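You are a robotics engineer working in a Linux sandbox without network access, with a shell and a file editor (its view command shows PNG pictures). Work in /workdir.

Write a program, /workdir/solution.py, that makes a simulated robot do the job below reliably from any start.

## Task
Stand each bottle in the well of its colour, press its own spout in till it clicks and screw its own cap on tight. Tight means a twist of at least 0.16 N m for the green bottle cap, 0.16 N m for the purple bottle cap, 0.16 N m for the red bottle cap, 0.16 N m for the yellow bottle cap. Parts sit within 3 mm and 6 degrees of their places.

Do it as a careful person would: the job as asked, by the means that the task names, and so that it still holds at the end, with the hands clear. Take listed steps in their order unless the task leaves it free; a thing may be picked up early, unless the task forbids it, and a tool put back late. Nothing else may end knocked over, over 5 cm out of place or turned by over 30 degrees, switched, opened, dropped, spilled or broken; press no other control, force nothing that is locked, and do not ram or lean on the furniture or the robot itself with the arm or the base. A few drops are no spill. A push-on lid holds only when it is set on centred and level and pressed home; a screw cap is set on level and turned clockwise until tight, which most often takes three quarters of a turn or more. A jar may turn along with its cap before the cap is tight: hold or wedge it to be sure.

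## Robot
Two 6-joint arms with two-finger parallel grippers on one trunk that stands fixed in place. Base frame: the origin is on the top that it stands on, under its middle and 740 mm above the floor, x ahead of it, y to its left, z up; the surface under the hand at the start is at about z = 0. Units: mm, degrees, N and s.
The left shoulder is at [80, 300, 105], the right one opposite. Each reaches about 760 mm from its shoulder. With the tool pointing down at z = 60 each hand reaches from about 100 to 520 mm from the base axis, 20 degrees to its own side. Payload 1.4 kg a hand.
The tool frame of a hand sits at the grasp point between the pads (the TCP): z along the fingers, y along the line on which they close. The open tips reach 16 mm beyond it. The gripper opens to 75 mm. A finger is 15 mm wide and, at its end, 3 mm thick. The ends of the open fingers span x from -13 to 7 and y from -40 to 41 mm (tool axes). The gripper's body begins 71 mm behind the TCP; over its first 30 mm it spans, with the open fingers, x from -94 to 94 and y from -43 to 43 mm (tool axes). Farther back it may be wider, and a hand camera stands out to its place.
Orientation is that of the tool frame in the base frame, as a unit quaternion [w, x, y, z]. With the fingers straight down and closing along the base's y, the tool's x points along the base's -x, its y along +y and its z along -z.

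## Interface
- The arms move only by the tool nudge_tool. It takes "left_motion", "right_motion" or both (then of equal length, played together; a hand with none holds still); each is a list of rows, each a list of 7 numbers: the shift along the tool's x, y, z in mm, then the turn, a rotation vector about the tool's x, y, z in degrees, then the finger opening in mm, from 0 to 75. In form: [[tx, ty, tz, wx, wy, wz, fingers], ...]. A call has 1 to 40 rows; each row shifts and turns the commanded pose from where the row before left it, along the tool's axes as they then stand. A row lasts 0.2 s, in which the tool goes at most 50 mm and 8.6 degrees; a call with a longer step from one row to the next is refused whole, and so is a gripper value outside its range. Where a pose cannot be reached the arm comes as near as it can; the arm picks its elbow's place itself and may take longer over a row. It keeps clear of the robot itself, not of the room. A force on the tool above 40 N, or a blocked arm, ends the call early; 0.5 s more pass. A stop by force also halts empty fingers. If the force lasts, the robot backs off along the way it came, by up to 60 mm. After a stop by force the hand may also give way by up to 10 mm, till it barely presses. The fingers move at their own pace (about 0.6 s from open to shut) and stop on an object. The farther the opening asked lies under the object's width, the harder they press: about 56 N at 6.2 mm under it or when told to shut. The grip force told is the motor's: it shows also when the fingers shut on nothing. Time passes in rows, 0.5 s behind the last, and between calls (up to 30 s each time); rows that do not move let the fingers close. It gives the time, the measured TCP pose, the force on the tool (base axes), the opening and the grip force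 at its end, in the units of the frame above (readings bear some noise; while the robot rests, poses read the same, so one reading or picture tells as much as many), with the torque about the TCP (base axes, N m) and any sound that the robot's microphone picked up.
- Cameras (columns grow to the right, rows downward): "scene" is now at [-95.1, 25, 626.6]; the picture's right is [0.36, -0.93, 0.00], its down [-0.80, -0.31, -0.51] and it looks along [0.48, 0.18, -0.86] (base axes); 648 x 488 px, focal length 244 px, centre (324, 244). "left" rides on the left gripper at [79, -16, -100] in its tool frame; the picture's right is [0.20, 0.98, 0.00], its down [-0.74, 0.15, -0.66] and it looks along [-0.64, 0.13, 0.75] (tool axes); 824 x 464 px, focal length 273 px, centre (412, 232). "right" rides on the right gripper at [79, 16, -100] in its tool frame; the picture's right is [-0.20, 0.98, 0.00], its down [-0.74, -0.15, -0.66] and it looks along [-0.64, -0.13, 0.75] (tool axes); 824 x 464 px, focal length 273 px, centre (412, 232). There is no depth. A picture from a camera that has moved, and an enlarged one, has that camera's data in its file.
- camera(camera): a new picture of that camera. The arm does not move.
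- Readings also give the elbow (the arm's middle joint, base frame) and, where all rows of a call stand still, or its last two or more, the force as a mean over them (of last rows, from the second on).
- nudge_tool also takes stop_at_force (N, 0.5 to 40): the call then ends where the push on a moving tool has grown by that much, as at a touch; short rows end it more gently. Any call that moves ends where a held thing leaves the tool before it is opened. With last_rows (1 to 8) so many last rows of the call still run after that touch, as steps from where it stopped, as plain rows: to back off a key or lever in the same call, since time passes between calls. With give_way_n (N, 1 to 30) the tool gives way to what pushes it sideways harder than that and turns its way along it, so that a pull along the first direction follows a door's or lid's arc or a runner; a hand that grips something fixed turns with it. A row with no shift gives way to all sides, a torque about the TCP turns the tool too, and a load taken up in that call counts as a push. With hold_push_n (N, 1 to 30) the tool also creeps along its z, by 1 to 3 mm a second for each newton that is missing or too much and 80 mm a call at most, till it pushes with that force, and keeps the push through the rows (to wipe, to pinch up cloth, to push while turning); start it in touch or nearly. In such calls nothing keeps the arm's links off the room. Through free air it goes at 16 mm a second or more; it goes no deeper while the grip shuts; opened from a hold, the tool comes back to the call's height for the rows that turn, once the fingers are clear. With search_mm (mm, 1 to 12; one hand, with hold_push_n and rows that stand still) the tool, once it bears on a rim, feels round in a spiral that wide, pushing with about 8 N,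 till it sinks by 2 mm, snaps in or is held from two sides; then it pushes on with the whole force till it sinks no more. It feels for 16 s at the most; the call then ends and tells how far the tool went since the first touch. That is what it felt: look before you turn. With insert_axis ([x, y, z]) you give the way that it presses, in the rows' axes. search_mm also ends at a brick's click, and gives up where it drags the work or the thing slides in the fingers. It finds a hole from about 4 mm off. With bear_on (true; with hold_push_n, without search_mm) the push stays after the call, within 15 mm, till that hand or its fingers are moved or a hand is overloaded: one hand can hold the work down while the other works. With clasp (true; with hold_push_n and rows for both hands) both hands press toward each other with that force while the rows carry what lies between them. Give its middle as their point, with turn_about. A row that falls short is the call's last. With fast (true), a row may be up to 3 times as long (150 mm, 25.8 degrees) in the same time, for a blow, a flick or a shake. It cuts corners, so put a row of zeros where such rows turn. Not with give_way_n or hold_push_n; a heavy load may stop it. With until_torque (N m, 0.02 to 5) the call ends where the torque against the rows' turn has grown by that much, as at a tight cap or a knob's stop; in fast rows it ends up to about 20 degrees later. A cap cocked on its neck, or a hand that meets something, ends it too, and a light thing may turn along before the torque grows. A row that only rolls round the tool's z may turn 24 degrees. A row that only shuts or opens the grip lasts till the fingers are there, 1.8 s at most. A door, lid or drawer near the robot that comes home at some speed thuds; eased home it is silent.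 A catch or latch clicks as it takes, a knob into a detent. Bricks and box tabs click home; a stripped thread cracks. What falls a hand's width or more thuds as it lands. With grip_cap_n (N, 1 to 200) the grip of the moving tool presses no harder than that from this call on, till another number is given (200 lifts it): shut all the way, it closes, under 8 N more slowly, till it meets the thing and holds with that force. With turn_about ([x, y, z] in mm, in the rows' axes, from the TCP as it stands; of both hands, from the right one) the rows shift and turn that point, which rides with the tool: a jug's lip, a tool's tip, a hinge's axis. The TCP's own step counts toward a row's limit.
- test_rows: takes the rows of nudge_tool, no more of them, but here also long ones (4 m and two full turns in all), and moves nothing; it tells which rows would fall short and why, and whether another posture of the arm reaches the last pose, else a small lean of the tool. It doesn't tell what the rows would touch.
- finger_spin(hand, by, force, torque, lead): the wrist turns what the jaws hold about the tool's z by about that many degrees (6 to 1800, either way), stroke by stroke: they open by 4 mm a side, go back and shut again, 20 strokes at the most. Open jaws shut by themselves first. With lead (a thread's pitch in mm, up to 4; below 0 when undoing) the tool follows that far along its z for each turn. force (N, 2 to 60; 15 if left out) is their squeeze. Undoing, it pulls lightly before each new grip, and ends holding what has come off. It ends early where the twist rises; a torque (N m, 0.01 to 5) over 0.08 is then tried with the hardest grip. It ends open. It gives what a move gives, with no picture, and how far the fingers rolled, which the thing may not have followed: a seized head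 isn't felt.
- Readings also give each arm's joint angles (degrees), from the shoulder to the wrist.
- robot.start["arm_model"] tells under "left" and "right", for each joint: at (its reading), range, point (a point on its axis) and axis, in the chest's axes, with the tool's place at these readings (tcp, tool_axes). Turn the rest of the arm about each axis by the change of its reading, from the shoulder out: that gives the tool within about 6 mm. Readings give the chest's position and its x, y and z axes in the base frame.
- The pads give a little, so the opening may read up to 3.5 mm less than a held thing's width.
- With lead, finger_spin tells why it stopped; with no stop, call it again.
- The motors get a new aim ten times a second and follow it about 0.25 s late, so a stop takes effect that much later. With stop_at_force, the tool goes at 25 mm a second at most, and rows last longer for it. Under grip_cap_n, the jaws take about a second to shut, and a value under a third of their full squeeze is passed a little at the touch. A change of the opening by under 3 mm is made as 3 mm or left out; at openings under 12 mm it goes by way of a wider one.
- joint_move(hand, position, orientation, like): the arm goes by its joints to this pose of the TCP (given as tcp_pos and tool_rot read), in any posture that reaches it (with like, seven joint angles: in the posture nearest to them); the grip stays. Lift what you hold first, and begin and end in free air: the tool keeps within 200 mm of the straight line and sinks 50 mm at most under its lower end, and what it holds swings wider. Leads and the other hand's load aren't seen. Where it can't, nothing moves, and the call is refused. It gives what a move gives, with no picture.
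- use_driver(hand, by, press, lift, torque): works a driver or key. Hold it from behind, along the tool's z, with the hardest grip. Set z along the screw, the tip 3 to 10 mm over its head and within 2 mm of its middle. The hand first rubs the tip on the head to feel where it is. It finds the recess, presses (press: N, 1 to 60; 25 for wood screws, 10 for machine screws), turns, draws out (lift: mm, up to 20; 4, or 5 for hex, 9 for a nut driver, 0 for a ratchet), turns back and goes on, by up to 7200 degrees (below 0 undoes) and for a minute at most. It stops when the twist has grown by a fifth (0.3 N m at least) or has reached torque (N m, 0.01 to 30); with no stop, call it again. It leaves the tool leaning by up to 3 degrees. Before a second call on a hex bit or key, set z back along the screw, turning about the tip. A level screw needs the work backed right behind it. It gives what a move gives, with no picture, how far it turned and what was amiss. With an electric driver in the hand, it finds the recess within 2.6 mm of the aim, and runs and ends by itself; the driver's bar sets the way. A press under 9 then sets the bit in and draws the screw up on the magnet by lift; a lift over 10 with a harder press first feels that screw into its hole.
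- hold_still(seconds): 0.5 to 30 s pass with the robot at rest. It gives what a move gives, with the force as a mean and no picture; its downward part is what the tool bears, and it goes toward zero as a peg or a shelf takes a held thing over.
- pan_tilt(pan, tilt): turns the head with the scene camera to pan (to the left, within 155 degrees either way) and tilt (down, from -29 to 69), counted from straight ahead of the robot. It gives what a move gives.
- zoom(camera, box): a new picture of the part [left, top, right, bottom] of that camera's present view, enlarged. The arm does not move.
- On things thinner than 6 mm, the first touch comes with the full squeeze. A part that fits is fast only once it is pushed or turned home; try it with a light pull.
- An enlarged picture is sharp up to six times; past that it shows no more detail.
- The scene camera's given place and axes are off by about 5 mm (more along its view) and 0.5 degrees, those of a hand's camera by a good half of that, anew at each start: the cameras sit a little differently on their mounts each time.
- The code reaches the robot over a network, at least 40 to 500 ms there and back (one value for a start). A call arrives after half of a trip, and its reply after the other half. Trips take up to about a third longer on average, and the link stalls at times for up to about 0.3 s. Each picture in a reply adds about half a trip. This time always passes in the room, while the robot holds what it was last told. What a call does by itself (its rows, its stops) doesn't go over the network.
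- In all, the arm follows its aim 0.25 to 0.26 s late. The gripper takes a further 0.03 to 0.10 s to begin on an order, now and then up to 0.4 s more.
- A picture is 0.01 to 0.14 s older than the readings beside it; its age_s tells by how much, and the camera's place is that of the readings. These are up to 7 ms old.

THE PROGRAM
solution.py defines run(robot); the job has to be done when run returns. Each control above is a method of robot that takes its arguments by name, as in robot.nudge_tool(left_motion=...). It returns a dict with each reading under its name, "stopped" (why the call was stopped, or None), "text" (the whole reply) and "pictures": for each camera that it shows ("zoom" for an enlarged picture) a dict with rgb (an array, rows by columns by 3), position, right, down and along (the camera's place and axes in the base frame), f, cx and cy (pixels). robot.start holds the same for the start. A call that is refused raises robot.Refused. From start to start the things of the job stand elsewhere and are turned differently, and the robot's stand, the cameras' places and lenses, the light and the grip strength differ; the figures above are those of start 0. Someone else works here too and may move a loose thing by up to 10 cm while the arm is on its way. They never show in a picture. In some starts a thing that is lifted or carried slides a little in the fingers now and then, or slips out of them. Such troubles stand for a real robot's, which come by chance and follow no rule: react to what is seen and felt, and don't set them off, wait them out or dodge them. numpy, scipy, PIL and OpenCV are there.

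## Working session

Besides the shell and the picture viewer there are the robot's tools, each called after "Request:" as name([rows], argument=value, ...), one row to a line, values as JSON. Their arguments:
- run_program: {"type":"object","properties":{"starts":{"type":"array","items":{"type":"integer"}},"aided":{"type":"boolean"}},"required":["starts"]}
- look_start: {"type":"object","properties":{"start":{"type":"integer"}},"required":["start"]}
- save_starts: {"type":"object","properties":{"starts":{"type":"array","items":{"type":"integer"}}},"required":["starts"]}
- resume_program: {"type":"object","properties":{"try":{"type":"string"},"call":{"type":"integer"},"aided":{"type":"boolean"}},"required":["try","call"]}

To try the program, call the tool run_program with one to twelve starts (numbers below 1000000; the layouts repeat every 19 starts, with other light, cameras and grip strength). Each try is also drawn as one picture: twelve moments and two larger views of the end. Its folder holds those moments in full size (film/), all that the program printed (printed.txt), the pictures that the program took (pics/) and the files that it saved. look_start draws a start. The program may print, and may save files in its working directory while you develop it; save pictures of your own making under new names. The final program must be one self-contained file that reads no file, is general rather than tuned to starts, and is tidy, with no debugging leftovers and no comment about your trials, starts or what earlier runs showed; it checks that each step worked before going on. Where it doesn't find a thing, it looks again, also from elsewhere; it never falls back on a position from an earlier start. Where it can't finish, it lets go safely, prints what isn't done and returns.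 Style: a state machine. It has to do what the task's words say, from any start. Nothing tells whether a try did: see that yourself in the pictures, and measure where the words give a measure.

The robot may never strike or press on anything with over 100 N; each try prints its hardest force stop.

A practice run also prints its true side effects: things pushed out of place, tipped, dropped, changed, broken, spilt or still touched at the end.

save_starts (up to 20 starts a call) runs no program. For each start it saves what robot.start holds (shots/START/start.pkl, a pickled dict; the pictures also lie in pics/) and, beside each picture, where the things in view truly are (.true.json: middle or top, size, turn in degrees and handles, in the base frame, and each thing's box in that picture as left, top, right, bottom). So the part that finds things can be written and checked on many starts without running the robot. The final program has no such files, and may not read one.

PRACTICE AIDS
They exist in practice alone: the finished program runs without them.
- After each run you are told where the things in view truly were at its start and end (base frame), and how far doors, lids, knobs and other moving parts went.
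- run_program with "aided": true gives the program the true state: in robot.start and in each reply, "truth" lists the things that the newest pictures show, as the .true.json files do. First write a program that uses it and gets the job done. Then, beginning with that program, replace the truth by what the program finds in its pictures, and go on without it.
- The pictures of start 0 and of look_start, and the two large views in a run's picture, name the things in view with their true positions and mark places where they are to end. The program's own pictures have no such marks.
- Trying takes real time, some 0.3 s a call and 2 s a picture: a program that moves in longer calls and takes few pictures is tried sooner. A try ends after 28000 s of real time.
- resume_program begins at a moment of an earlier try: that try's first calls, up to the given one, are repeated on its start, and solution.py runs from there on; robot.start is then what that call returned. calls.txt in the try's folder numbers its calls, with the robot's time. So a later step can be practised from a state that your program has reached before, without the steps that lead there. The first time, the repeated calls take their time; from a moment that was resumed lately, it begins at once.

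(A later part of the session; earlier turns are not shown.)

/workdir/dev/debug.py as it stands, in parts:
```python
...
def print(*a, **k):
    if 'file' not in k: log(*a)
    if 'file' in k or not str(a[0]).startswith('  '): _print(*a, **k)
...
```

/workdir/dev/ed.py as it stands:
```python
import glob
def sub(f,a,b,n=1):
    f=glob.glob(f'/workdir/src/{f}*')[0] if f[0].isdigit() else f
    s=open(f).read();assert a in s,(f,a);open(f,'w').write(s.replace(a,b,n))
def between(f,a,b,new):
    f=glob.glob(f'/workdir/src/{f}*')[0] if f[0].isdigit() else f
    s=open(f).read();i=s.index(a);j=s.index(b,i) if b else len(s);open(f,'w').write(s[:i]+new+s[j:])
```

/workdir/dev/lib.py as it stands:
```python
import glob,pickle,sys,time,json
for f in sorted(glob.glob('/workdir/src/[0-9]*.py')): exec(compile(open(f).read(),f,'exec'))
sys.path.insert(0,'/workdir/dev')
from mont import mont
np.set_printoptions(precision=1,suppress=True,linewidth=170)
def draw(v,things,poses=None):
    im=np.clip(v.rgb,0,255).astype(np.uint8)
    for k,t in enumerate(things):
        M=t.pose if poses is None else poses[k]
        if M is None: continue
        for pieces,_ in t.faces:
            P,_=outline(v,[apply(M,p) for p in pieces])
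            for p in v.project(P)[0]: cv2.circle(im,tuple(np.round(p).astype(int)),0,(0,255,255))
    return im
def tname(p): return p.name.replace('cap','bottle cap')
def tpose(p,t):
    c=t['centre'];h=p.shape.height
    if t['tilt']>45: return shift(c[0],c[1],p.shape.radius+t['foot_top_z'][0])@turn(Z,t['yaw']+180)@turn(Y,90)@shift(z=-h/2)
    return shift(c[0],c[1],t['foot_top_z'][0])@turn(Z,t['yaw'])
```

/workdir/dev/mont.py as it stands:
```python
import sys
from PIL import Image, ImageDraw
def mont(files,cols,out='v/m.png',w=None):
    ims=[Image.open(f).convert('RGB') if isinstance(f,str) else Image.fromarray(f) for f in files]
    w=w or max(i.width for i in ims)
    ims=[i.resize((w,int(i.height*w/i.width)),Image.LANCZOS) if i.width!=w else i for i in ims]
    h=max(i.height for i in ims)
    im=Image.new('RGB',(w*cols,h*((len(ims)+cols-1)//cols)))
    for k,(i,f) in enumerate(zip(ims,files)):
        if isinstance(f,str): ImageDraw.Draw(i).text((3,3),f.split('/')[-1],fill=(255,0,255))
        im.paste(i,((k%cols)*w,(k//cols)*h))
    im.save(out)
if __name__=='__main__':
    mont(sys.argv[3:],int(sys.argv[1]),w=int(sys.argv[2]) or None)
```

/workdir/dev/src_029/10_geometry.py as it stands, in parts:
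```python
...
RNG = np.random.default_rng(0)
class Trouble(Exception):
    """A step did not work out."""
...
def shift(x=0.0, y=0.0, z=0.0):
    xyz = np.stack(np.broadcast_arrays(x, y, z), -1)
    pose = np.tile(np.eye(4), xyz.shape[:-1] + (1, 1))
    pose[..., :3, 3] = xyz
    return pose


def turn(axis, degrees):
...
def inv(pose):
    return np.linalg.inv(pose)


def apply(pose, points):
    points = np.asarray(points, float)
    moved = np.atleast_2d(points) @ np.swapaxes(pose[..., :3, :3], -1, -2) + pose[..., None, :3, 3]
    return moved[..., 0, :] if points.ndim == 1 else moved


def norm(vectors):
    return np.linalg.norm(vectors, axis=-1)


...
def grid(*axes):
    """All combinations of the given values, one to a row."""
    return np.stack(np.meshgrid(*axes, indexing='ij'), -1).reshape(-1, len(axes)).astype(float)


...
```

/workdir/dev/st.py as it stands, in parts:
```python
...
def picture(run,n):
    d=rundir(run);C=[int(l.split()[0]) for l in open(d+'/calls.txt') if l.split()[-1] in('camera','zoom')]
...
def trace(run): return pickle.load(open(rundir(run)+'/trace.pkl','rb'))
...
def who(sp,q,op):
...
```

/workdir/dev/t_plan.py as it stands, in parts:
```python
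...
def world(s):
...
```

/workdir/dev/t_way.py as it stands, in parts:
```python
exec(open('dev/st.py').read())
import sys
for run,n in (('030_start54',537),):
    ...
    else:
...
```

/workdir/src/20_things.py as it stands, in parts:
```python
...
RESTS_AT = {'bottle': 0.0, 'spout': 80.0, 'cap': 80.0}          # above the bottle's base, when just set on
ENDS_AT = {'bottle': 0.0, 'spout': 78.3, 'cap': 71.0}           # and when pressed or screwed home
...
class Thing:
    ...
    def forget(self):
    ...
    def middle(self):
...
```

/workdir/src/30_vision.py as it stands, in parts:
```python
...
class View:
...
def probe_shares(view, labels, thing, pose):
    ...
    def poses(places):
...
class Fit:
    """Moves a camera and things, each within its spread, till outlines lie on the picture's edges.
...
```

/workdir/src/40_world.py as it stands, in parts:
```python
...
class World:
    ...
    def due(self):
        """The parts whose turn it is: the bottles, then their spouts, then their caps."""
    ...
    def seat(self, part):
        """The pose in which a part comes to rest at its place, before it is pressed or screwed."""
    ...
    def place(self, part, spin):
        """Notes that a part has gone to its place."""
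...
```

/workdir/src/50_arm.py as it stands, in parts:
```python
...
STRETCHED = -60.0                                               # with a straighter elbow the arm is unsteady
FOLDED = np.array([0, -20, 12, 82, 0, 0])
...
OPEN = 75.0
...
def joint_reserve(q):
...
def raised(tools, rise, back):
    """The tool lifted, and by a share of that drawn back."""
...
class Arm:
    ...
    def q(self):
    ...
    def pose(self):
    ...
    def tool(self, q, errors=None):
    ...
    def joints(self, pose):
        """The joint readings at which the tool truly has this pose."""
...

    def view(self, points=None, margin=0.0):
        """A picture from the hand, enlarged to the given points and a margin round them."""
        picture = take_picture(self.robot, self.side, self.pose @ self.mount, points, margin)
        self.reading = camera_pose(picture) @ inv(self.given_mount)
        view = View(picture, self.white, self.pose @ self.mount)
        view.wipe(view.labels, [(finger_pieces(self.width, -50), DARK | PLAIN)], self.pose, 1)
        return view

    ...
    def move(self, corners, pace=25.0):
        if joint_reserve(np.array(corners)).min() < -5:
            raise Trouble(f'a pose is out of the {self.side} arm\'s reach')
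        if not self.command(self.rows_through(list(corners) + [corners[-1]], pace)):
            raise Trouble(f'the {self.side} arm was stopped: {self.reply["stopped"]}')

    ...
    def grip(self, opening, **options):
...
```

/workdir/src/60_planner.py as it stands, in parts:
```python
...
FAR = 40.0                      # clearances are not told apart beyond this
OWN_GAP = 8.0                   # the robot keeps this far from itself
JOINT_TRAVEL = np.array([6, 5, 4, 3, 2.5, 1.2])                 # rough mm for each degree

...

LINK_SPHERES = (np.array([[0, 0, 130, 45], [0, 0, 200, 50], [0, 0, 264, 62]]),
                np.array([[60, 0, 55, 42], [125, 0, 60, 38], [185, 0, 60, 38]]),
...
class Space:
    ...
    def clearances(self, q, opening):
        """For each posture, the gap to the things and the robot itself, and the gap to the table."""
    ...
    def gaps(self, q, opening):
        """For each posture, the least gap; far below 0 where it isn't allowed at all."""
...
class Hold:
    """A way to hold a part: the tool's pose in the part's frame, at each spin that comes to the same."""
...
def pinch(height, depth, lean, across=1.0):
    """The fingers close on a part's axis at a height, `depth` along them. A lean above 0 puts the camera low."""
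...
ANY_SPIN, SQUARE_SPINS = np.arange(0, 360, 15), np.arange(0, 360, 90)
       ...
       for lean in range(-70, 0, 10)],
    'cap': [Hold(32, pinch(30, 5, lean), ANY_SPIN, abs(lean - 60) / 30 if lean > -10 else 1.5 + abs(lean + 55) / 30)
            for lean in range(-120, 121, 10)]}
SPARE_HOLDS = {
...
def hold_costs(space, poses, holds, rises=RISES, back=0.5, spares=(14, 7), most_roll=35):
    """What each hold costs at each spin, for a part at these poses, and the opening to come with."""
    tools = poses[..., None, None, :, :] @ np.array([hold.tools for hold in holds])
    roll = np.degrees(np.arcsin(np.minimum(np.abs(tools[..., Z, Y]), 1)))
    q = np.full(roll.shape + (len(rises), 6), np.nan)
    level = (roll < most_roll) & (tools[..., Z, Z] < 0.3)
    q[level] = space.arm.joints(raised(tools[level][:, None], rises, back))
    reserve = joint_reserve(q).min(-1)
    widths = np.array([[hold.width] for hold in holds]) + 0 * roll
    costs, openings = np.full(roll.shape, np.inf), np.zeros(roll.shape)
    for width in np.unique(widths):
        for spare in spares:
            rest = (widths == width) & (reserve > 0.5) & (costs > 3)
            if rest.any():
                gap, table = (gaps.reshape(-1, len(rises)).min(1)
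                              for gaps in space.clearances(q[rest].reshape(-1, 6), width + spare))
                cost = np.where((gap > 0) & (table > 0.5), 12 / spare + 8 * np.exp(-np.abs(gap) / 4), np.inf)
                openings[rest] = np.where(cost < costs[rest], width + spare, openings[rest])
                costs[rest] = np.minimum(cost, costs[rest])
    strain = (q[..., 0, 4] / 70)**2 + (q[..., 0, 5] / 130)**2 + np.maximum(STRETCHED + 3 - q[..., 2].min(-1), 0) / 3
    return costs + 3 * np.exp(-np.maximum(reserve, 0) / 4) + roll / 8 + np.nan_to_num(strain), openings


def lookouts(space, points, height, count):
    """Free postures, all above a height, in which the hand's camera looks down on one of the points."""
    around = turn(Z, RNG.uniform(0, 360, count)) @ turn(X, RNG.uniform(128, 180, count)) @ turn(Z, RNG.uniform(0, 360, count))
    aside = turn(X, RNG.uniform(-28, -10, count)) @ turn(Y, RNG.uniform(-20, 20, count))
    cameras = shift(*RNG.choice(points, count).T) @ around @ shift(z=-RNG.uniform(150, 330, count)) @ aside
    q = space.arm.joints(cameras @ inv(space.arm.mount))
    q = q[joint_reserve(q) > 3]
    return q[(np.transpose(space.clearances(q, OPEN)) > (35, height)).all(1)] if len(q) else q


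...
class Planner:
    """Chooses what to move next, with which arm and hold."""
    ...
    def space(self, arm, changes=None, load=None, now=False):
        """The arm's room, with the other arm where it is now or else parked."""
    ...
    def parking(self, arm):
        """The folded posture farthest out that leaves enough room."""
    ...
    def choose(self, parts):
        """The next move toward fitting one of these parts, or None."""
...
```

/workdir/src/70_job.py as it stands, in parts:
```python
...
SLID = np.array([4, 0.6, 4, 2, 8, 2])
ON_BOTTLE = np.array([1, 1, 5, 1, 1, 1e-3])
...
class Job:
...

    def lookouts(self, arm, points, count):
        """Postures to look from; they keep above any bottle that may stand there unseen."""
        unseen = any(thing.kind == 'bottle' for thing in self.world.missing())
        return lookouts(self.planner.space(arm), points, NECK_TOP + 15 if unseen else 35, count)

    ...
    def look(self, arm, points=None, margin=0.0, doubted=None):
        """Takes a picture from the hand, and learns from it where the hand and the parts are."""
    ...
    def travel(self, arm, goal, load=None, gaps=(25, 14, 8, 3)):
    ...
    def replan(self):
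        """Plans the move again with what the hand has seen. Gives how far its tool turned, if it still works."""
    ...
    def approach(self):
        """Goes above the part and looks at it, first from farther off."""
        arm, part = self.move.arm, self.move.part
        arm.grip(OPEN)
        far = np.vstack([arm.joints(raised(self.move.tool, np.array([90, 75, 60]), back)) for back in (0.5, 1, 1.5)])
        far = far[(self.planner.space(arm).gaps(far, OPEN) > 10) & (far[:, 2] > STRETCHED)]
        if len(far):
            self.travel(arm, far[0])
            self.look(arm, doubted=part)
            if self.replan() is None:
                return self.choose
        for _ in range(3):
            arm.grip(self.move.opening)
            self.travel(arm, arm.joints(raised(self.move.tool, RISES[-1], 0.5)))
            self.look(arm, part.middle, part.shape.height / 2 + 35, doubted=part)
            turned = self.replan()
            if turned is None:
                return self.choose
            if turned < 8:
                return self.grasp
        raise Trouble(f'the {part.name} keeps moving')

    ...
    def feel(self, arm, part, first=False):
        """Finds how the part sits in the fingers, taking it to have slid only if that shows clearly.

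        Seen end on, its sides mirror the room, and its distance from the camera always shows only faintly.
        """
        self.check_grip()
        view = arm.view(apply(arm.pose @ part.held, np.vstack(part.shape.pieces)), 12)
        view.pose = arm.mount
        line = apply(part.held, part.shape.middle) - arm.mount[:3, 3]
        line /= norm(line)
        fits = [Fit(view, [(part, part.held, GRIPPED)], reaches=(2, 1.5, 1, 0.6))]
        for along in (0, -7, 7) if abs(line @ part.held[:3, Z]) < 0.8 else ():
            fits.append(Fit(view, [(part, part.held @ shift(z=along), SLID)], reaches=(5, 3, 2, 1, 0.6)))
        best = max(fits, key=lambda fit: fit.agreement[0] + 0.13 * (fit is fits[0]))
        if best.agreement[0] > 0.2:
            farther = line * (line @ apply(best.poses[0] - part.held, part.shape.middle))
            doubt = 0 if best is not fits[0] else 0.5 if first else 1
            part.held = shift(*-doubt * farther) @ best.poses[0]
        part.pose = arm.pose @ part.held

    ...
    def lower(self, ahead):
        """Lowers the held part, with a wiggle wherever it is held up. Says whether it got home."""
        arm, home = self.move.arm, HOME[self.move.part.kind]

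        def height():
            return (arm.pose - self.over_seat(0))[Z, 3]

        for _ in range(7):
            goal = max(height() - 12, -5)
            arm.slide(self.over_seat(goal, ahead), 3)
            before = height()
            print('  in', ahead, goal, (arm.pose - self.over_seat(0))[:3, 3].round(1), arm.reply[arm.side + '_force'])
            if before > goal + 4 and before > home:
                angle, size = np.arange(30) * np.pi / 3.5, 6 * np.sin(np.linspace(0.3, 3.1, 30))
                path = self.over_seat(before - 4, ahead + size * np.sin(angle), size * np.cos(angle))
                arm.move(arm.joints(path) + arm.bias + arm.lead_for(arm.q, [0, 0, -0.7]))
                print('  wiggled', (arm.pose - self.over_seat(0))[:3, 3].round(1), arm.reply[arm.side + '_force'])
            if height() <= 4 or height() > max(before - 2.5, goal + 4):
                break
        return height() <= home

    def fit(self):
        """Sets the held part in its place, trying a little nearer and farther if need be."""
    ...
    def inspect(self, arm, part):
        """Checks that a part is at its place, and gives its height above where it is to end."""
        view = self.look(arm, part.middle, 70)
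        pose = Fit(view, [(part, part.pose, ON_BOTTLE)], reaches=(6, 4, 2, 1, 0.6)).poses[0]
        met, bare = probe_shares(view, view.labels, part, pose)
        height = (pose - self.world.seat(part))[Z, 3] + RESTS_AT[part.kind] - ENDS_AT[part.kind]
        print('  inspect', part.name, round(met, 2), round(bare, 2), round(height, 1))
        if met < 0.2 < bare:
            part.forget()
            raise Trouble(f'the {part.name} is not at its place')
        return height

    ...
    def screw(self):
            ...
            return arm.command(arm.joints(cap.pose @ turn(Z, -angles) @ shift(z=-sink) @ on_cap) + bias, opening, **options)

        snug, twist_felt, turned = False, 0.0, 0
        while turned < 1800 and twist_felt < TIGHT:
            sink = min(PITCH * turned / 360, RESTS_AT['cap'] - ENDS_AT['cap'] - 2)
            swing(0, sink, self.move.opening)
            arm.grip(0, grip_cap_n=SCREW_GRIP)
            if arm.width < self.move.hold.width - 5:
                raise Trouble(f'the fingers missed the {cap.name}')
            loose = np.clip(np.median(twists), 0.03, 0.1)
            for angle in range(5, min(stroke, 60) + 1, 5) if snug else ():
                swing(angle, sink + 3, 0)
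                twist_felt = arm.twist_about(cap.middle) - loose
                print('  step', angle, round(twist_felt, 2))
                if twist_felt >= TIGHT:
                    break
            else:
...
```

```bash
cd /workdir && cat > dev/t_way2.py <<'EOF'
exec(open('dev/t_way.py').read().split('    import time')[0])
for q1 in range(-130,-40,10):
    f=FOLDED.astype(float).copy();f[0]=q1
    print('q1',q1);who(sp,f,arm.width)
for t in np.linspace(0,1,9):
    print(t);who(sp,arm.q+(q-arm.q)*t,arm.width)
EOF
python dev/t_way2.py 2>&1 | cut -c1-170 | grep -v "^q1\|^0\.\|^1\."
```

```text
030_start54 runs/030_start54/s0537_carry.pkl yellow cap [ 62.9 125.9  50.7] [-129.4   -1.3   42.7   65.1   20.2   50.9]
   q [-129.4   -1.3   42.7   65.1   20.2   50.9] clear [30.8 35.5] gaps [30.8]
goal [292.7 248.   88. ]
   q [-45.2 -16.7  29.8  76.4  55.2 -90. ] clear [ 16.2 127.6] gaps [16.2]
   q [-130.  -20.   12.   82.    0.    0.] clear [ 32.9 161.7] gaps [32.9]
   q [-120.  -20.   12.   82.    0.    0.] clear [ 16.8 162.2] gaps [16.8]
    solid [  0.   0. 350.] [ 40.  40. 358.] gap 5.0 sphere [74.  0. 50. 40.]
   q [-110.  -20.   12.   82.    0.    0.] clear [  5.  162.8] gaps [5.]
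    solid [  0.   0. 350.] [ 40.  40. 358.] gap -4.4 sphere [74.  0. 50. 40.]
   q [-100.  -20.   12.   82.    0.    0.] clear [ -4.4 163.4] gaps [-4.4]
    solid [  0.   0. 350.] [ 40.  40. 358.] gap 10.5 sphere [-84. -38. -76.  14.]
   q [-90. -20.  12.  82.   0.   0.] clear [ 10.5 164. ] gaps [10.5]
   q [-80. -20.  12.  82.   0.   0.] clear [ 32.5 164.5] gaps [32.5]
   q [-70. -20.  12.  82.   0.   0.] clear [ 32.5 165. ] gaps [32.5]
   q [-60. -20.  12.  82.   0.   0.] clear [ 32.4 165.4] gaps [32.4]
   q [-50. -20.  12.  82.   0.   0.] clear [ 32.4 165.7] gaps [32.4]
   q [-129.4   -1.3   42.7   65.1   20.2   50.9] clear [30.8 35.5] gaps [30.8]
    solid [  0.   0. 350.] [ 40.  40. 358.] gap 5.7 sphere [-84.  38. -76.  14.]
   q [-118.9   -3.2   41.1   66.5   24.6   33.3] clear [ 5.7 51.1] gaps [5.7]
    solid [  0.   0. 350.] [ 40.  40. 358.] gap -26.1 sphere [74.  0. 50. 40.]
   q [-108.3   -5.1   39.5   67.9   28.9   15.7] clear [-26.1  62.7] gaps [-26.1]
    solid [  0.   0. 350.] [ 40.  40. 358.] gap -29.8 sphere [74.  0. 50. 40.]
   q [-97.8  -7.   37.9  69.4  33.3  -1.9] clear [-29.8  71. ] gaps [-29.8]
    solid [  0.   0. 350.] [ 40.  40. 358.] gap 7.2 sphere [74.  0. 50. 40.]
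    solid [ 65. 300.  70.] [68. 68. 78.] gap 10.2 sphere [  95.3  -25.8 -109.7    8. ]
   q [-87.3  -9.   36.3  70.8  37.7 -19.5] clear [ 1.  76.3] gaps [1.]
   q [-76.7 -10.9  34.7  72.2  42.  -37.2] clear [19.  82.3] gaps [19.]
   q [-66.2 -12.8  33.1  73.6  46.4 -54.8] clear [37.  92.2] gaps [37.]
   q [-55.7 -14.7  31.4  75.   50.8 -72.4] clear [ 18.9 108. ] gaps [18.9]
   q [-45.2 -16.7  29.8  76.4  55.2 -90. ] clear [ 16.2 127.6] gaps [16.2]
```

```bash
cd /workdir && cp -r src dev/src_030 && cat > /tmp/e.py <<'EOF'
exec(open('dev/ed.py').read())
# planner
sub('60',"OWN_GAP = 8.0                   # the robot keeps this far from itself\n","OWN_GAP = 10.0                  # the robot keeps this far from itself\nINWARD = 88.0                   # swung farther in, an arm is shut in behind the head's mast\n")
sub('60',"""    'cap': [Hold(32, pinch(30, 5, lean), ANY_SPIN, abs(lean - 60) / 30 if lean > -10 else 1.5 + abs(lean + 55) / 30)
            for lean in range(-120, 121, 10)]}""","""    'cap': [Hold(32, pinch(height, 5, lean), ANY_SPIN, cost + min(abs(lean - 60), 45 + abs(lean + 55)) / 30, skew_cost)
            for height, cost, skew_cost in ((29, 0, 1 / 2), (24, 0.3, 1 / 6)) for lean in range(-120, 121, 10)]}""")
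sub('60',"""    strain = (q[..., 0, 4] / 70)**2 + (q[..., 0, 5] / 130)**2 + np.maximum(STRETCHED + 3 - q[..., 2].min(-1), 0) / 3
""","""    swing, _, elbow, _, yaw, wring = np.moveaxis(q[..., 0, :], -1, 0)
    strain = (yaw / 70)**2 + (wring / 130)**2 + np.maximum(STRETCHED + 3 - q[..., 2].min(-1), 0) / 3
    strain += np.maximum(-space.arm.sign * swing - INWARD, 0) / 2
""")
sub('60',"swing, _, elbow, _, yaw, wring = np.moveaxis(q[..., 0, :], -1, 0)","swing, yaw, wring = (q[..., 0, joint] for joint in (0, 4, 5))")
sub('60',"    q = q[joint_reserve(q) > 3]\n","    q = q[(joint_reserve(q) > 3) & (space.arm.sign * q[:, 0] > -INWARD)]\n")
# arm
sub('50',"""raise Trouble(f'the {self.side} arm was stopped: {self.reply["stopped"]}')""","""raise Trouble(f'the {self.side} arm was stopped: {self.reply["stopped"] or "out of reach"}')""")
sub('50',"""    def view(self, points=None""","""    def sees(self, q, point):
        \"\"\"In which of the postures the point is well within the camera's picture.\"\"\"
        x, y, z = apply(inv(self.tool(q) @ self.mount), point).T
        return (np.abs(x) < 1.3 * z) & (np.abs(y) < 0.7 * z)

    def view(self, points=None""")
# job
between('70',"        far = np.vstack([arm.joints(raised(self.move.tool","        for _ in range(3):\n            arm.grip(self.move.opening)",'''        far = np.vstack([arm.joints(raised(self.move.tool, np.array([90, 75, 60]), back)) for back in (0.5, 1, 1.5)])
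        far = far[(self.planner.space(arm).gaps(far, OPEN) > 10) & (far[:, 2] > STRETCHED) & arm.sees(far, part.middle)]
        if not len(far):
            far = self.lookouts(arm, [part.middle], 6000)
            far = far[np.argsort(norm((far - arm.joints(self.move.tool)) * JOINT_TRAVEL))]
        if len(far):
            self.travel(arm, far[0])
            self.look(arm, doubted=part)
            if self.replan() is None:
                return self.choose
''')
sub('70',"""        best = max(fits, key=lambda fit: fit.agreement[0] + 0.13 * (fit is fits[0]))
""","""        if max(fit.agreement[0] for fit in fits) < 0.22:
            swung = [Fit(view, [(part, turn(Y, angle) @ part.held @ shift(z=along), SLID)], reaches=(5, 3, 2, 1, 0.6))
                     for angle, along in grid(range(-60, 61, 20), (-7, 0, 7))]
            fits += [fit for fit in swung if fit.agreement[0] > 0.45]
        best = max(fits, key=lambda fit: fit.agreement[0] + 0.13 * (fit is fits[0]))
""")
between('70',"        pose = Fit(view, [(part, part.pose, ON_BOTTLE)]","        return height\n",'''        fit = Fit(view, [(part, part.pose, ON_BOTTLE)], reaches=(6, 4, 2, 1, 0.6))
        met, bare = probe_shares(view, view.labels, part, fit.poses[0])
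        height = (fit.poses[0] - self.world.seat(part))[Z, 3] + RESTS_AT[part.kind] - ENDS_AT[part.kind]
        print('  inspect', part.name, round(met, 2), round(bare, 2), round(fit.agreement[0], 2), round(height, 1))
        if met < 0.2 < bare or fit.agreement[0] < 0.15 and bare > 0.3:
            part.forget()
            raise Trouble(f'the {part.name} is not at its place')
''')
sub('70',"""                raise Trouble(f'the fingers missed the {cap.name}')""","""                cap.forget()
                raise Trouble(f'the fingers missed the {cap.name}')""")
EOF
python /tmp/e.py && grep -h "  press" runs/030_*/log.txt | sed 's/.*press//' | awk '{print $1, $NF}' | tr -d ']' | sort -k2 -n | awk '{printf "%s/%s ", $1,$2}'; echo; grep -h "  inspect" runs/030_*/log.txt | awk '{print $4,$5,$6,$7}' | sort -k1,1 -k2,2n | awk '{c[$1]++; if (c[$1]<6) print}'
```

```text
34/-12.4 29/-6.8 24/-5.8 24/-4.6 19/-4.3 24/-4.3 24/-4.2 24/-3.9 24/-3.6 19/-3.5 19/-3.5 24/-3.4 19/-3.2 19/-2.9 24/-2.9 19/-2.8 19/-2.8 19/-2.8 14/-2.7 19/-2.7 19/-2.5 19/-2.5 14/-2.4 19/-2.4 19/-2.4 14/-2.3 19/-2.3 14/-2.2 14/-2.1 14/-1.9 14/-1.9 14/-1.9 24/-1.9 19/-1.8 14/-1.6 14/-1.6 14/-1.6 14/-1.5 19/-1.5 14/-1.3 14/-1.3 19/-1.3 14/-1.2 14/-1.2 14/ 19/ 24/ 
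bottle 0.48 0.0 -0.0
bottle 0.49 0.02 0.0
bottle 0.51 0.15 -4.2
bottle 0.55 0.01 0.0
bottle 0.64 0.15 -0.7
cap 0.25 0.58 3.7
cap 0.36 0.64 9.2
cap 0.39 0.58 9.1
cap 0.47 0.5 -0.9
cap 0.47 0.5 -1.4
spout 0.25 0.58 1.3
spout 0.53 0.47 1.5
spout 0.56 0.36 1.3
spout 0.56 0.39 1.0
spout 0.56 0.39 1.3
```

```bash
cd /workdir && grep -B8 -A6 "press 34" runs/030_*/log.txt | cut -c1-200; grep -h "  inspect" runs/030_*/log.txt | grep -c spout;  grep "  inspect" runs/030_*/log.txt | grep "spout 0.25"
```

```text
runs/030_start49/log.txt-[367] fit [ 0.  0.  0. -0. -0.  0.] [0. 0. 0.] green spout:0.72
runs/030_start49/log.txt-[367]   inspect green spout 0.56 0.42 1.0
runs/030_start49/log.txt-[367] == press t=0 cpu=87
runs/030_start49/log.txt-[370] fit [-0.1  0.5 -0.1  0.   0.   0. ] [0.5 0.5 0.5] rack:0.52 green bottle:0.42 purple bottle:0.84 purple cap:0.95
runs/030_start49/log.txt-[371] fit [-0.   0.5 -0.1 -0.   0.  -0. ] [0.5 0.5 0.5] rack:0.64 green bottle:0.48 purple bottle:0.43
runs/030_start49/log.txt-[371] fit [ 0.  0. -0.  0. -0.  0.] [0. 0. 0.] green spout:0.85
runs/030_start49/log.txt-[371]   inspect green spout 0.92 0.08 3.1
runs/030_start49/log.txt-[383] SOUND heard snap
runs/030_start49/log.txt:[383]   press 34 [0.39, 0.36, 29.72] [ -6.3   0.4 -12.4]
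runs/030_start49/log.txt-[386] fit [-0.  -0.  -0.4 -0.1  0.  -0.1] [0.5 0.5 0.5] rack:0.67 green bottle:0.49 purple bottle:0.52 purple cap:0.99
runs/030_start49/log.txt-[386] fit [ 0.  0. -0.  0. -0. -0.] [0. 0. 0.] green spout:0.98
runs/030_start49/log.txt-[386]   inspect green spout 0.92 0.08 2.2
runs/030_start49/log.txt-[386] == choose t=0 cpu=87
runs/030_start49/log.txt-[388] fit [ 0.1  0.6  1.5 -0.   0.1 -0. ] [0.7 0.8 0.9] rack:0.40 board:0.61 green bottle:0.42 purple bottle:0.41 red bottle:0.34 yellow bottle:0.43 green cap:0.91 purple cap:
runs/030_start49/log.txt-[388] == approach red spout left stage cost 8.2 w20.4 o34.4 pitch 81 t=0 cpu=91
141
runs/030_start45/log.txt:[259]   inspect red spout 0.25 0.58 1.3
```

```bash
cd /workdir && cat > dev/t_press.py <<'EOF'
exec(open('dev/st.py').read())
import sys
run,a,b=sys.argv[1],int(sys.argv[2]),int(sys.argv[3])
for n,h,kw,r in trace(run):
    if a<=n<=b: print(n,h,len(kw.get(h+'_motion',[])),r[h+'_tcp_pos'],r.get(h+'_mean force'),r[h+'_grip_width'],np.round(r[h+'_joint angles']),r.get('heard'))
EOF
python dev/t_press.py 030_start49 369 385; python dev/mont.py 2 700 runs/030_start49/d0371_fit.jpg runs/030_start49/d0386_fit.jpg
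```

```text
369 left 19 [527.2, 261.3, 145.5] [-2.79, 0.45, -1.34] 13.5 [ 5. 41.  0. 44. 76. 92.  5.] None
372 left 2 [526.8, 260.9, 134.0] None 13.5 [ 5. 40.  0. 47. 74. 92.  5.] None
373 left 2 [526.5, 261.0, 137.0] None 13.5 [ 5. 40.  0. 46. 74. 92.  4.] None
374 left 2 [526.4, 261.2, 138.5] None 13.5 [ 5. 40.  0. 46. 74. 92.  4.] None
375 left 2 [526.3, 261.0, 138.9] None 13.5 [ 5. 40.  0. 47. 74. 92.  4.] None
376 left 2 [525.3, 261.2, 137.5] None 13.5 [ 5. 40.  0. 48. 74. 92.  4.] None
377 left 3 [524.8, 261.4, 125.2] None 13.5 [ 5. 38.  0. 53. 70. 92.  4.] None
378 left 3 [525.1, 261.2, 122.7] None 13.5 [ 5. 37.  0. 55. 68. 92.  4.] None
379 left 7 [522.2, 261.6, 119.5] [0.97, 0.15, 13.32] 13.5 [ 5. 38.  0. 55. 68. 92.  4.] None
380 left 4 [522.0, 261.5, 118.4] [0.22, -0.14, 18.69] 13.5 [ 5. 38.  0. 54. 69. 92.  4.] None
381 left 4 [519.9, 261.5, 116.5] [-0.84, 0.21, 21.51] 13.5 [ 5. 38.  0. 55. 70. 92.  4.] None
382 left 4 [519.1, 261.4, 112.0] [0.21, 0.21, 25.83] 13.5 [ 5. 39.  0. 55. 70. 92.  4.] None
383 left 4 [518.9, 261.6, 109.2] [0.39, 0.36, 29.72] 13.5 [ 5. 39.  0. 55. 70. 92.  5.] snap
384 left 6 [525.0, 262.0, 121.0] None 13.5 [ 5. 39.  0. 53. 70. 92.  4.] None
385 left 7 [526.9, 262.7, 155.8] None 13.5 [ 5. 45.  0. 34. 83. 92.  4.] None
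```

View /workdir/v/m.png

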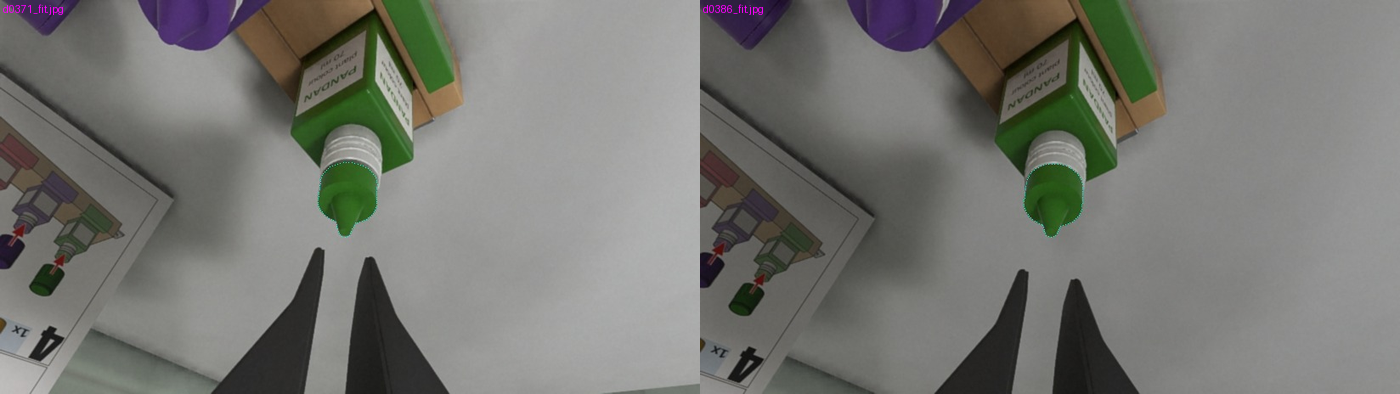

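```bash
cd /workdir && cat dev/t_plan.py dev/lib.py | head -90
```

```text
exec(open('dev/lib.py').read())
import os
class Rob:
    def __init__(s,n): s.start=pickle.load(open(f'shots/{n}/start.pkl','rb'))
def setq(a,q):
    M=a.base@chain(np.array(q,float))[3];a.reply={a.side+'_tcp_pos':M[:3,3],a.side+'_tool_rot':np.roll(Rotation.from_matrix(M[:3,:3]).as_quat(),1),a.side+'_grip_width':75};a.aim=a.reading=M
def world(s):
    f=f'data/w{s}.pkl';d=pickle.load(open(f'data/m{s}.pkl','rb'))
    if not os.path.exists(f):
        p=stitch(d['tiles']);v=View(p,white_of(d['full']['rgb']),camera_pose(p));w=World();w.find_fixtures(v);w.update(v)
        e=np.median([p.middle-d['truth'][tname(p)]['centre'] for p in w.parts.values() if p.pose is not None and tname(p) in d['truth']],0)
        P={t.name:shift(-e[0],-e[1])@t.pose for t in w.things()}
        P.update({p.name:tpose(p,d['truth'][tname(p)]) for p in w.parts.values() if tname(p) in d['truth']});pickle.dump(P,open(f,'wb'))
    P=pickle.load(open(f,'rb'));w=World()
    for t in (w.rack,w.board,w.leaflet,*w.parts.values()): t.pose=P.get(t.name)
    w.wells={c:shift(x,0,WELL_FLOOR) for c,x in zip(COLOURS,WELL_X)}
    r=Rob(s);arms=[Arm(r,h) for h in('left','right')]
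    for a in arms: setq(a,[58*a.sign,-20,12,82,0,0])
    return w,arms
if __name__=='__main__':
  for s in map(int,sys.argv[1:]):
    t0=time.time();w,arms=world(s);out=[]
    for kind,z in(('bottle',0),('spout',NECK_TOP-PLUG_LENGTH+3),('cap',CAP_SEAT+8)):
        todo=[w.parts[kind,c] for c in COLOURS]
        while todo:
            R=[]
            for p in todo:
                T=w.rack.pose@w.wells[p.colour]@shift(z=z)
                for a,o in(arms,arms[::-1]):
                    sp=Space(w,a,o,[p]+[w.parts[k,p.colour] for k in('bottle','spout')]*0);H=HOLDS[kind]
                    A=hold_costs(sp,p.pose,H)[0].min(1)
                    sp=Space(w,a,o,[p]+[w.parts['bottle',p.colour]]*(kind=='spout'));B=hold_costs(sp,T,H)[0].min(1)
                    C=A+B+[h.cost for h in H];i=C.argmin();R.append((C[i],p,a.side[0],H[i],T,A.min()))
            c,p,side,h,T,_=min(R,key=lambda r:r[0])
            out.append(f'{p.colour[0]}{kind[0]}:{side}{h.lean}{"n"*(h.width==23)}/{c:.0f}' if c<99 else f'{p.colour[0]}{kind[0]}:STAGE({min(r[5] for r in R if r[1] is p):.0f})')
            p.pose=T;todo.remove(p)
    print(s,f'{time.time()-t0:.0f}s',' '.join(out))
import glob,pickle,sys,time,json
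for f in sorted(glob.glob('/workdir/src/[0-9]*.py')): exec(compile(open(f).read(),f,'exec'))
sys.path.insert(0,'/workdir/dev')
from mont import mont
np.set_printoptions(precision=1,suppress=True,linewidth=170)
def draw(v,things,poses=None):
    im=np.clip(v.rgb,0,255).astype(np.uint8)
    for k,t in enumerate(things):
        M=t.pose if poses is None else poses[k]
        if M is None: continue
        for pieces,_ in t.faces:
            P,_=outline(v,[apply(M,p) for p in pieces])
            for p in v.project(P)[0]: cv2.circle(im,tuple(np.round(p).astype(int)),0,(0,255,255))
    return im
def tname(p): return p.name.replace('cap','bottle cap')
def tpose(p,t):
    c=t['centre'];h=p.shape.height
    if t['tilt']>45: return shift(c[0],c[1],p.shape.radius+t['foot_top_z'][0])@turn(Z,t['yaw']+180)@turn(Y,90)@shift(z=-h/2)
    return shift(c[0],c[1],t['foot_top_z'][0])@turn(Z,t['yaw'])
```

```bash
cd /workdir && cat > dev/t_seq.py <<'EOF'
exec(open('dev/t_plan.py').read().split("if __name__")[0])
for s in map(int,sys.argv[1:]):
    t0=time.time();w,arms=world(s);pl=Planner(w,arms);out=[]
    for a in arms: a.calibrated=True;a.parking=pl.parking(a)
    for _ in range(30):
        parts=w.due()
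        if not parts: break
        m=pl.choose(parts)
        if not m: out.append('STUCK '+','.join(p.name for p in parts));break
        p,a=m.part,m.arm;p.tries+=1
        nominal=m.tool@inv(m.hold.tools[0]);sk=np.degrees(np.arccos(np.clip(nominal[:3,2]@p.pose[:3,2],-1,1)))
        far=np.vstack([a.joints(raised(m.tool,np.array([90,75,60]),b)) for b in(.5,1,1.5)])
        ok=(pl.space(a).gaps(far,OPEN)>10)&(far[:,2]>STRETCHED);sees=ok&a.sees(far,p.middle)
        tag=f'{p.colour[0]}{p.kind[0]}{a.side[0].upper()}{m.cost:.0f}'+('s' if m.goal is not None else '')+('k' if sk>1 else '')+('' if sees.any() else '?' if ok.any() else '!')
        if not sees.any(): tag+=str(len(lookouts(pl.space(a),[p.middle],35,6000)))
        if a.sign*a.joints(m.tool)[0]<-INWARD: tag+='IN'
        if m.goal is not None: p.pose=m.goal
        else:
            w.place(p,np.eye(4));p.done=True
            if p.kind!='bottle':
                f=(pl.pressing if p.kind=='spout' else pl.screwing)(p)
                if not f: tag+='NOFINISH'
                p.pose=p.pose@shift(z=ENDS_AT[p.kind]-RESTS_AT[p.kind])
        out.append(tag)
    print(s,f'{time.time()-t0:.0f}s',' '.join(out),flush=True)
EOF
(python dev/t_seq.py 0 1 2 3 4 5 6 7 8 > /tmp/a.txt 2>&1 &); python dev/t_seq.py 9 10 11 12 13 14 15 16 17 18 > /tmp/b.txt 2>&1; sleep 20; cat /tmp/a.txt /tmp/b.txt
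```

```text
0 29s pcL7s rbL2 pbL3 gbL3 ybL6 ysR4 rsL7!139 gsR10s gsL4 psL12sk psL4 ycR3 pcR3 rcL3 gcL4
1 49s ysL18s rbL2 pbL2 ybL2 gbL3 ysR4 psL6!47 gsR8 rsL17k gcL2 rcR3 ycR3 pcL11!122
2 28s gbL2 pbR2 rbR3 ybR3 gsR7 ysR8 psR8 rsR13s rsL5 gcR8 pcR16k rcR11s rcR3 ycR15s ycR4
3 29s gbL2 rbL2 pbL2 ybL5 ysR4 rsR5 gsL15sk gsL4 psL8s psL4 pcR3 ycL4 gcL5 rcL5
4 20s rbL2 gbL2 pbL3 ybL16s?0 ybR2 psR4 gsL5 rsL9k ysL8s ysR4 ycR3 pcL3 gcL7k rcL7
5 36s ybL2 gbL2 pbL2 rbL2 psR5 rsL5 gsR24s gsR5 ysR8s ysL4 rcR4 ycR4 gcL5 pcR5
6 12s ybL2 rbL2 gbL2 pbL2 ysR5 psR5 rsL8 gsL11k!24 gcL5 pcR5 rcR6 ycR6
7 14s pbL2 gbL2 rbL3 ybL6?0 rsR4 psR6 ysL8 gsL9s gsL4 rcL3 gcL5 pcR6k ycR8k!140
8 51s psR10s gbR2 rbR2 pbL2 ybR4 psL4 ysL8k gsL11s gsL4 rsR10s rsL4 gcR4 ycR5 pcR6k rcR10s rcL3
9 20s gbL2 ybL3 rbL3 pbL4 psL4 ysL11 gsR9s gsL4 rsL8s rsL4 ycR4 rcR4 gcL4 pcL6!313
10 39s ybL2 rbL2 gbL3 pbL3 psL5 rsL8 ysL9 gsL8s gsL4 rcR3 ycR3 gcL3 pcL9s pcR3
11 15s rbL2 ybL2 gbL3 pbL7?0 psR5 ysL5 gsL5 rsL8s rsL4 rcR3 gcL3 ycL3 pcL7s pcL2
12 13s ybL2 rbL2 gbL2 pbL3 psR4 gsR5 ysL5 rsL7 ycR4 rcR5 pcL7 gcR6s gcL2
13 20s rbL2 ybL2 gbL2 pbL3 psR5 ysL9k!266 gsL10k!200 rsR12s rsR5 gcL2 pcR3 rcR3 ycR5
14 56s pbR2 rbR2 ybR2 gbL4!29 rsR5 gsR7 psR8 ysR8s ysR4 pcR3 gcR17sk gcR3 rcR9s rcR2 ycR8s ycL3
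15 88s pbL2 rbL2 gbL2 ybL3 psR4 gsR5 rsL8s rsR4 ysL16sk ysL5 pcR4 rcR5 ycR9k!82 gcR17skIN gcL2
16 33s gsL18s gbL2 pbL2 ybL2 rbL3 gsL5 psL6 ysL11k!305 rsL13s rsR5 pcL6!418 gcL6 ycL14k!77IN rcR7s rcR3
17 9s rbL2 pbL2 ybL2 gbL2 rsR4 gsR5 psR6 ysL8 rcL2 gcL3!57 pcL4 ycR4!122
18 38s ybL2 gbL2 rbL3 pbL3 gsL4 psR5 ysL6 rsR8k!73 pcR3 gcL5 ycR6 rcR9s rcL2
```

```bash
cd /workdir && cat > /tmp/e.py <<'EOF'
exec(open('dev/ed.py').read())
sub('60',"INWARD = 88.0 ","INWARD = 97.0 ")
sub('60',"    strain += np.maximum(-space.arm.sign * swing - INWARD, 0) / 2\n","    strain += np.clip(-space.arm.sign * swing - INWARD, 0, 15)\n")
sub('60',"def lookouts(space, points, height, count):","def lookouts(space, points, height, count, least_dip):")
sub('60',"""    around = turn(Z, RNG.uniform(0, 360, count)) @ turn(X, RNG.uniform(128, 180, count)) @ turn(Z, RNG.uniform(0, 360, count))
""","""    around = turn(Z, RNG.uniform(0, 360, count)) @ turn(X, 90 + RNG.uniform(least_dip, 90, count))
    around = around @ turn(Z, RNG.uniform(0, 360, count))
""")
sub('70',"def lookouts(self, arm, points, count):","def lookouts(self, arm, points, count, least_dip=38):")
sub('70',"NECK_TOP + 15 if unseen else 35, count)","NECK_TOP + 15 if unseen else 35, count, least_dip)")
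sub('70',"far = self.lookouts(arm, [part.middle], 6000)","far = self.lookouts(arm, [part.middle], 12000, 20)")
sub('dev/t_seq.py',"lookouts(pl.space(a),[p.middle],35,6000)","lookouts(pl.space(a),[p.middle],35,12000,20)")
EOF
python /tmp/e.py; (python dev/t_seq.py 4 7 11 14 > /tmp/a.txt 2>&1 &); python dev/t_seq.py 15 16 > /tmp/b.txt 2>&1; sleep 5; cat /tmp/a.txt /tmp/b.txt
```

```text
4 22s rbL2 gbL2 pbL3 ybL16s?0 ybR2 psR4 gsL5 rsL9k ysL8s ysR4 ycR3 pcL3 gcL7k rcL7
7 14s pbL2 gbL2 rbL3 ybL6?0 rsR4 psR6 ysL8 gsL9s gsL4 rcL3 gcL5 pcR6k ycR8k!281
11 24s rbL2 ybL2 gbL3 pbL7?0 psR5 ysL5 gsL5 rsL8s rsL4 rcR3 gcL3 ycL3 pcL7s pcL2
14 63s pbR2 rbR2 ybR2 gbL4!40 rsR5 gsR7 psR8 ysR8s ysR4 pcR3 gcR17sk gcR3 rcR9s rcR3 ycR9s ycR3
15 97s pbL2 rbL2 gbL2 ybL3 psR4 gsR5 rsL8s rsL4 ysL16sk ysL5 pcR4 rcR5 ycR9k!251 gcR14sk!6 gcL2
16 37s gsL18s gbL2 pbL2 ybL2 rbL3 gsL5 psL6 ysL11k!472 rsL13s rsR5 pcL6!667 gcL6 ycL11k!117 rcR8s rcL4
```

```bash
cd /workdir && cat > dev/t_look.py <<'EOF'
exec(open('dev/t_plan.py').read().split("if __name__")[0])
for s,c in((4,'yellow'),(7,'yellow'),(11,'purple')):
    w,arms=world(s);pl=Planner(w,arms);a=arms[0];p=w.parts['bottle',c];count=200000
    for a_ in arms: a_.calibrated=True
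    dip=RNG.uniform(10,90,count);dist=RNG.uniform(150,330,count);up=RNG.uniform(-33,10,count)
    around = turn(Z, RNG.uniform(0, 360, count)) @ turn(X, 90 + dip)@ turn(Z, RNG.uniform(0, 360, count))
    aside = turn(X, up) @ turn(Y, RNG.uniform(-20, 20, count))
    cameras = shift(*p.middle) @ around @ shift(z=-dist) @ aside
    q=a.joints(cameras@inv(a.mount));ok=joint_reserve(q)>3
    g,t=pl.space(a).clearances(q[ok],OPEN);good=(g>35)&(t>35)
    print(s,p.middle,norm(p.middle[:2]-a.base[:2,3]),ok.sum(),good.sum())
    for v in(dip,dist,up): print(np.percentile(v[ok][good],[0,10,50,90,100]))
EOF
python dev/t_look.py
```

```text
4 [812. 481.  44.] 773.4759207628897 3926 0Traceback (most recent call last):
  File "/workdir/dev/t_look.py", line 12, in <module>
    for v in(dip,dist,up): print(np.percentile(v[ok][good],[0,10,50,90,100]))
                                 ~~~~~~~~~~~~~^^^^^^^^^^^^^^^^^^^^^^^^^^^^^^
    return _quantile_unchecked(
        a, q, axis, out, overwrite_input, method, keepdims, weights)
    return _ureduce(a,
                    func=_quantile_ureduce_func,
    ...<5 lines>...
                    overwrite_input=overwrite_input,
                    method=method)
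    r = func(a, **kwargs)
    result = _quantile(arr,
                       quantiles=q,
    ...<2 lines>...
                       out=out,
                       weights=wgt)
    slices_having_nans = np.isnan(arr[-1, ...])
                                  ~~~^^^^^^^^^
IndexError: index -1 is out of bounds for axis 0 with size 0
```

```bash
cd /workdir && python - <<'EOF'
exec(open('dev/t_look.py').read().split("    print(s,p.middle")[0]+"""    print(s,np.percentile(g,[50,90,100]),np.percentile(t,[10,50,90]),np.percentile(q[ok][:,1],[0,50,100]))
    if s==4:
        exec(open('dev/st.py').read().split('def handview')[1].split('return v')[1]);i=g.argmax();who(pl.space(a),q[ok][i],OPEN)
    for v in(dip,dist,up): print(np.percentile(v[ok][(g>20)&(t>35)],[0,10,50,90,100]))
""")
EOF
```

```text
4 [12.  18.9 29.8] [ -1.1  55.2 110.1] [ 22.8  54.5 100.7]
   q [  9.8  22.8  21.2 -27.2  17.  -81.8] clear [ 29.8 100.9] gaps [29.8]
[10.  11.8 19.3 37.1 51.5]
[167.3 226.5 306.4 327.1 329.9]
[-32.9 -31.3 -23.4  -2.9  10. ]
7 [14.2 20.8 36.4] [  0.1  57.9 116.3] [ 13.2  48.7 100.7]
[10.  13.3 22.5 40.7 60.2]
[158.4 256.6 300.9 325.3 329.9]
[-32.9 -31.5 -24.7  -9.2   8.7]
11 [14.  20.1 36.1] [  1.2  57.6 115.7] [ 14.1  49.6 105. ]
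[10.  12.8 23.3 39.6 54.1]
[155.5 267.5 306.5 326.2 330. ]
[-33.  -31.5 -23.5  -7.5   9.5]
```

```bash
cd /workdir && python - <<'EOF'
exec(open('dev/ed.py').read())
sub('60',"[[0, 0, 130, 45], [0, 0, 200, 50],","[[0, 0, 160, 45], [0, 0, 210, 50],")
EOF
python dev/t_seq.py 4 7 11; python build.py
```

```text
4 19s rbL2 gbL2 pbL3 ybL16s?129 ybR2 psR4 gsL5 rsL9!577 ysL8s ysR4 ycR3 pcL3 gcL7k rcL7
7 11s pbL2 gbL2 rbL3 ybL6?187 rsR4 psR6 ysL8 gsL9s gsL4 rcL3 gcL5 pcR6k ycR8k!572
11 20s ybL2 rbL2 gbL3 pbL7?175 psR5 ysL5 gsL5 rsL8s rsL4 rcR3 gcL3 ycL3 pcL7s pcL2
```

```bash
cd /workdir && python build.py --stop "all(b.done for b in job.world.of_kind('bottle')) or G['n']>420"
```

```text
(no output)
```

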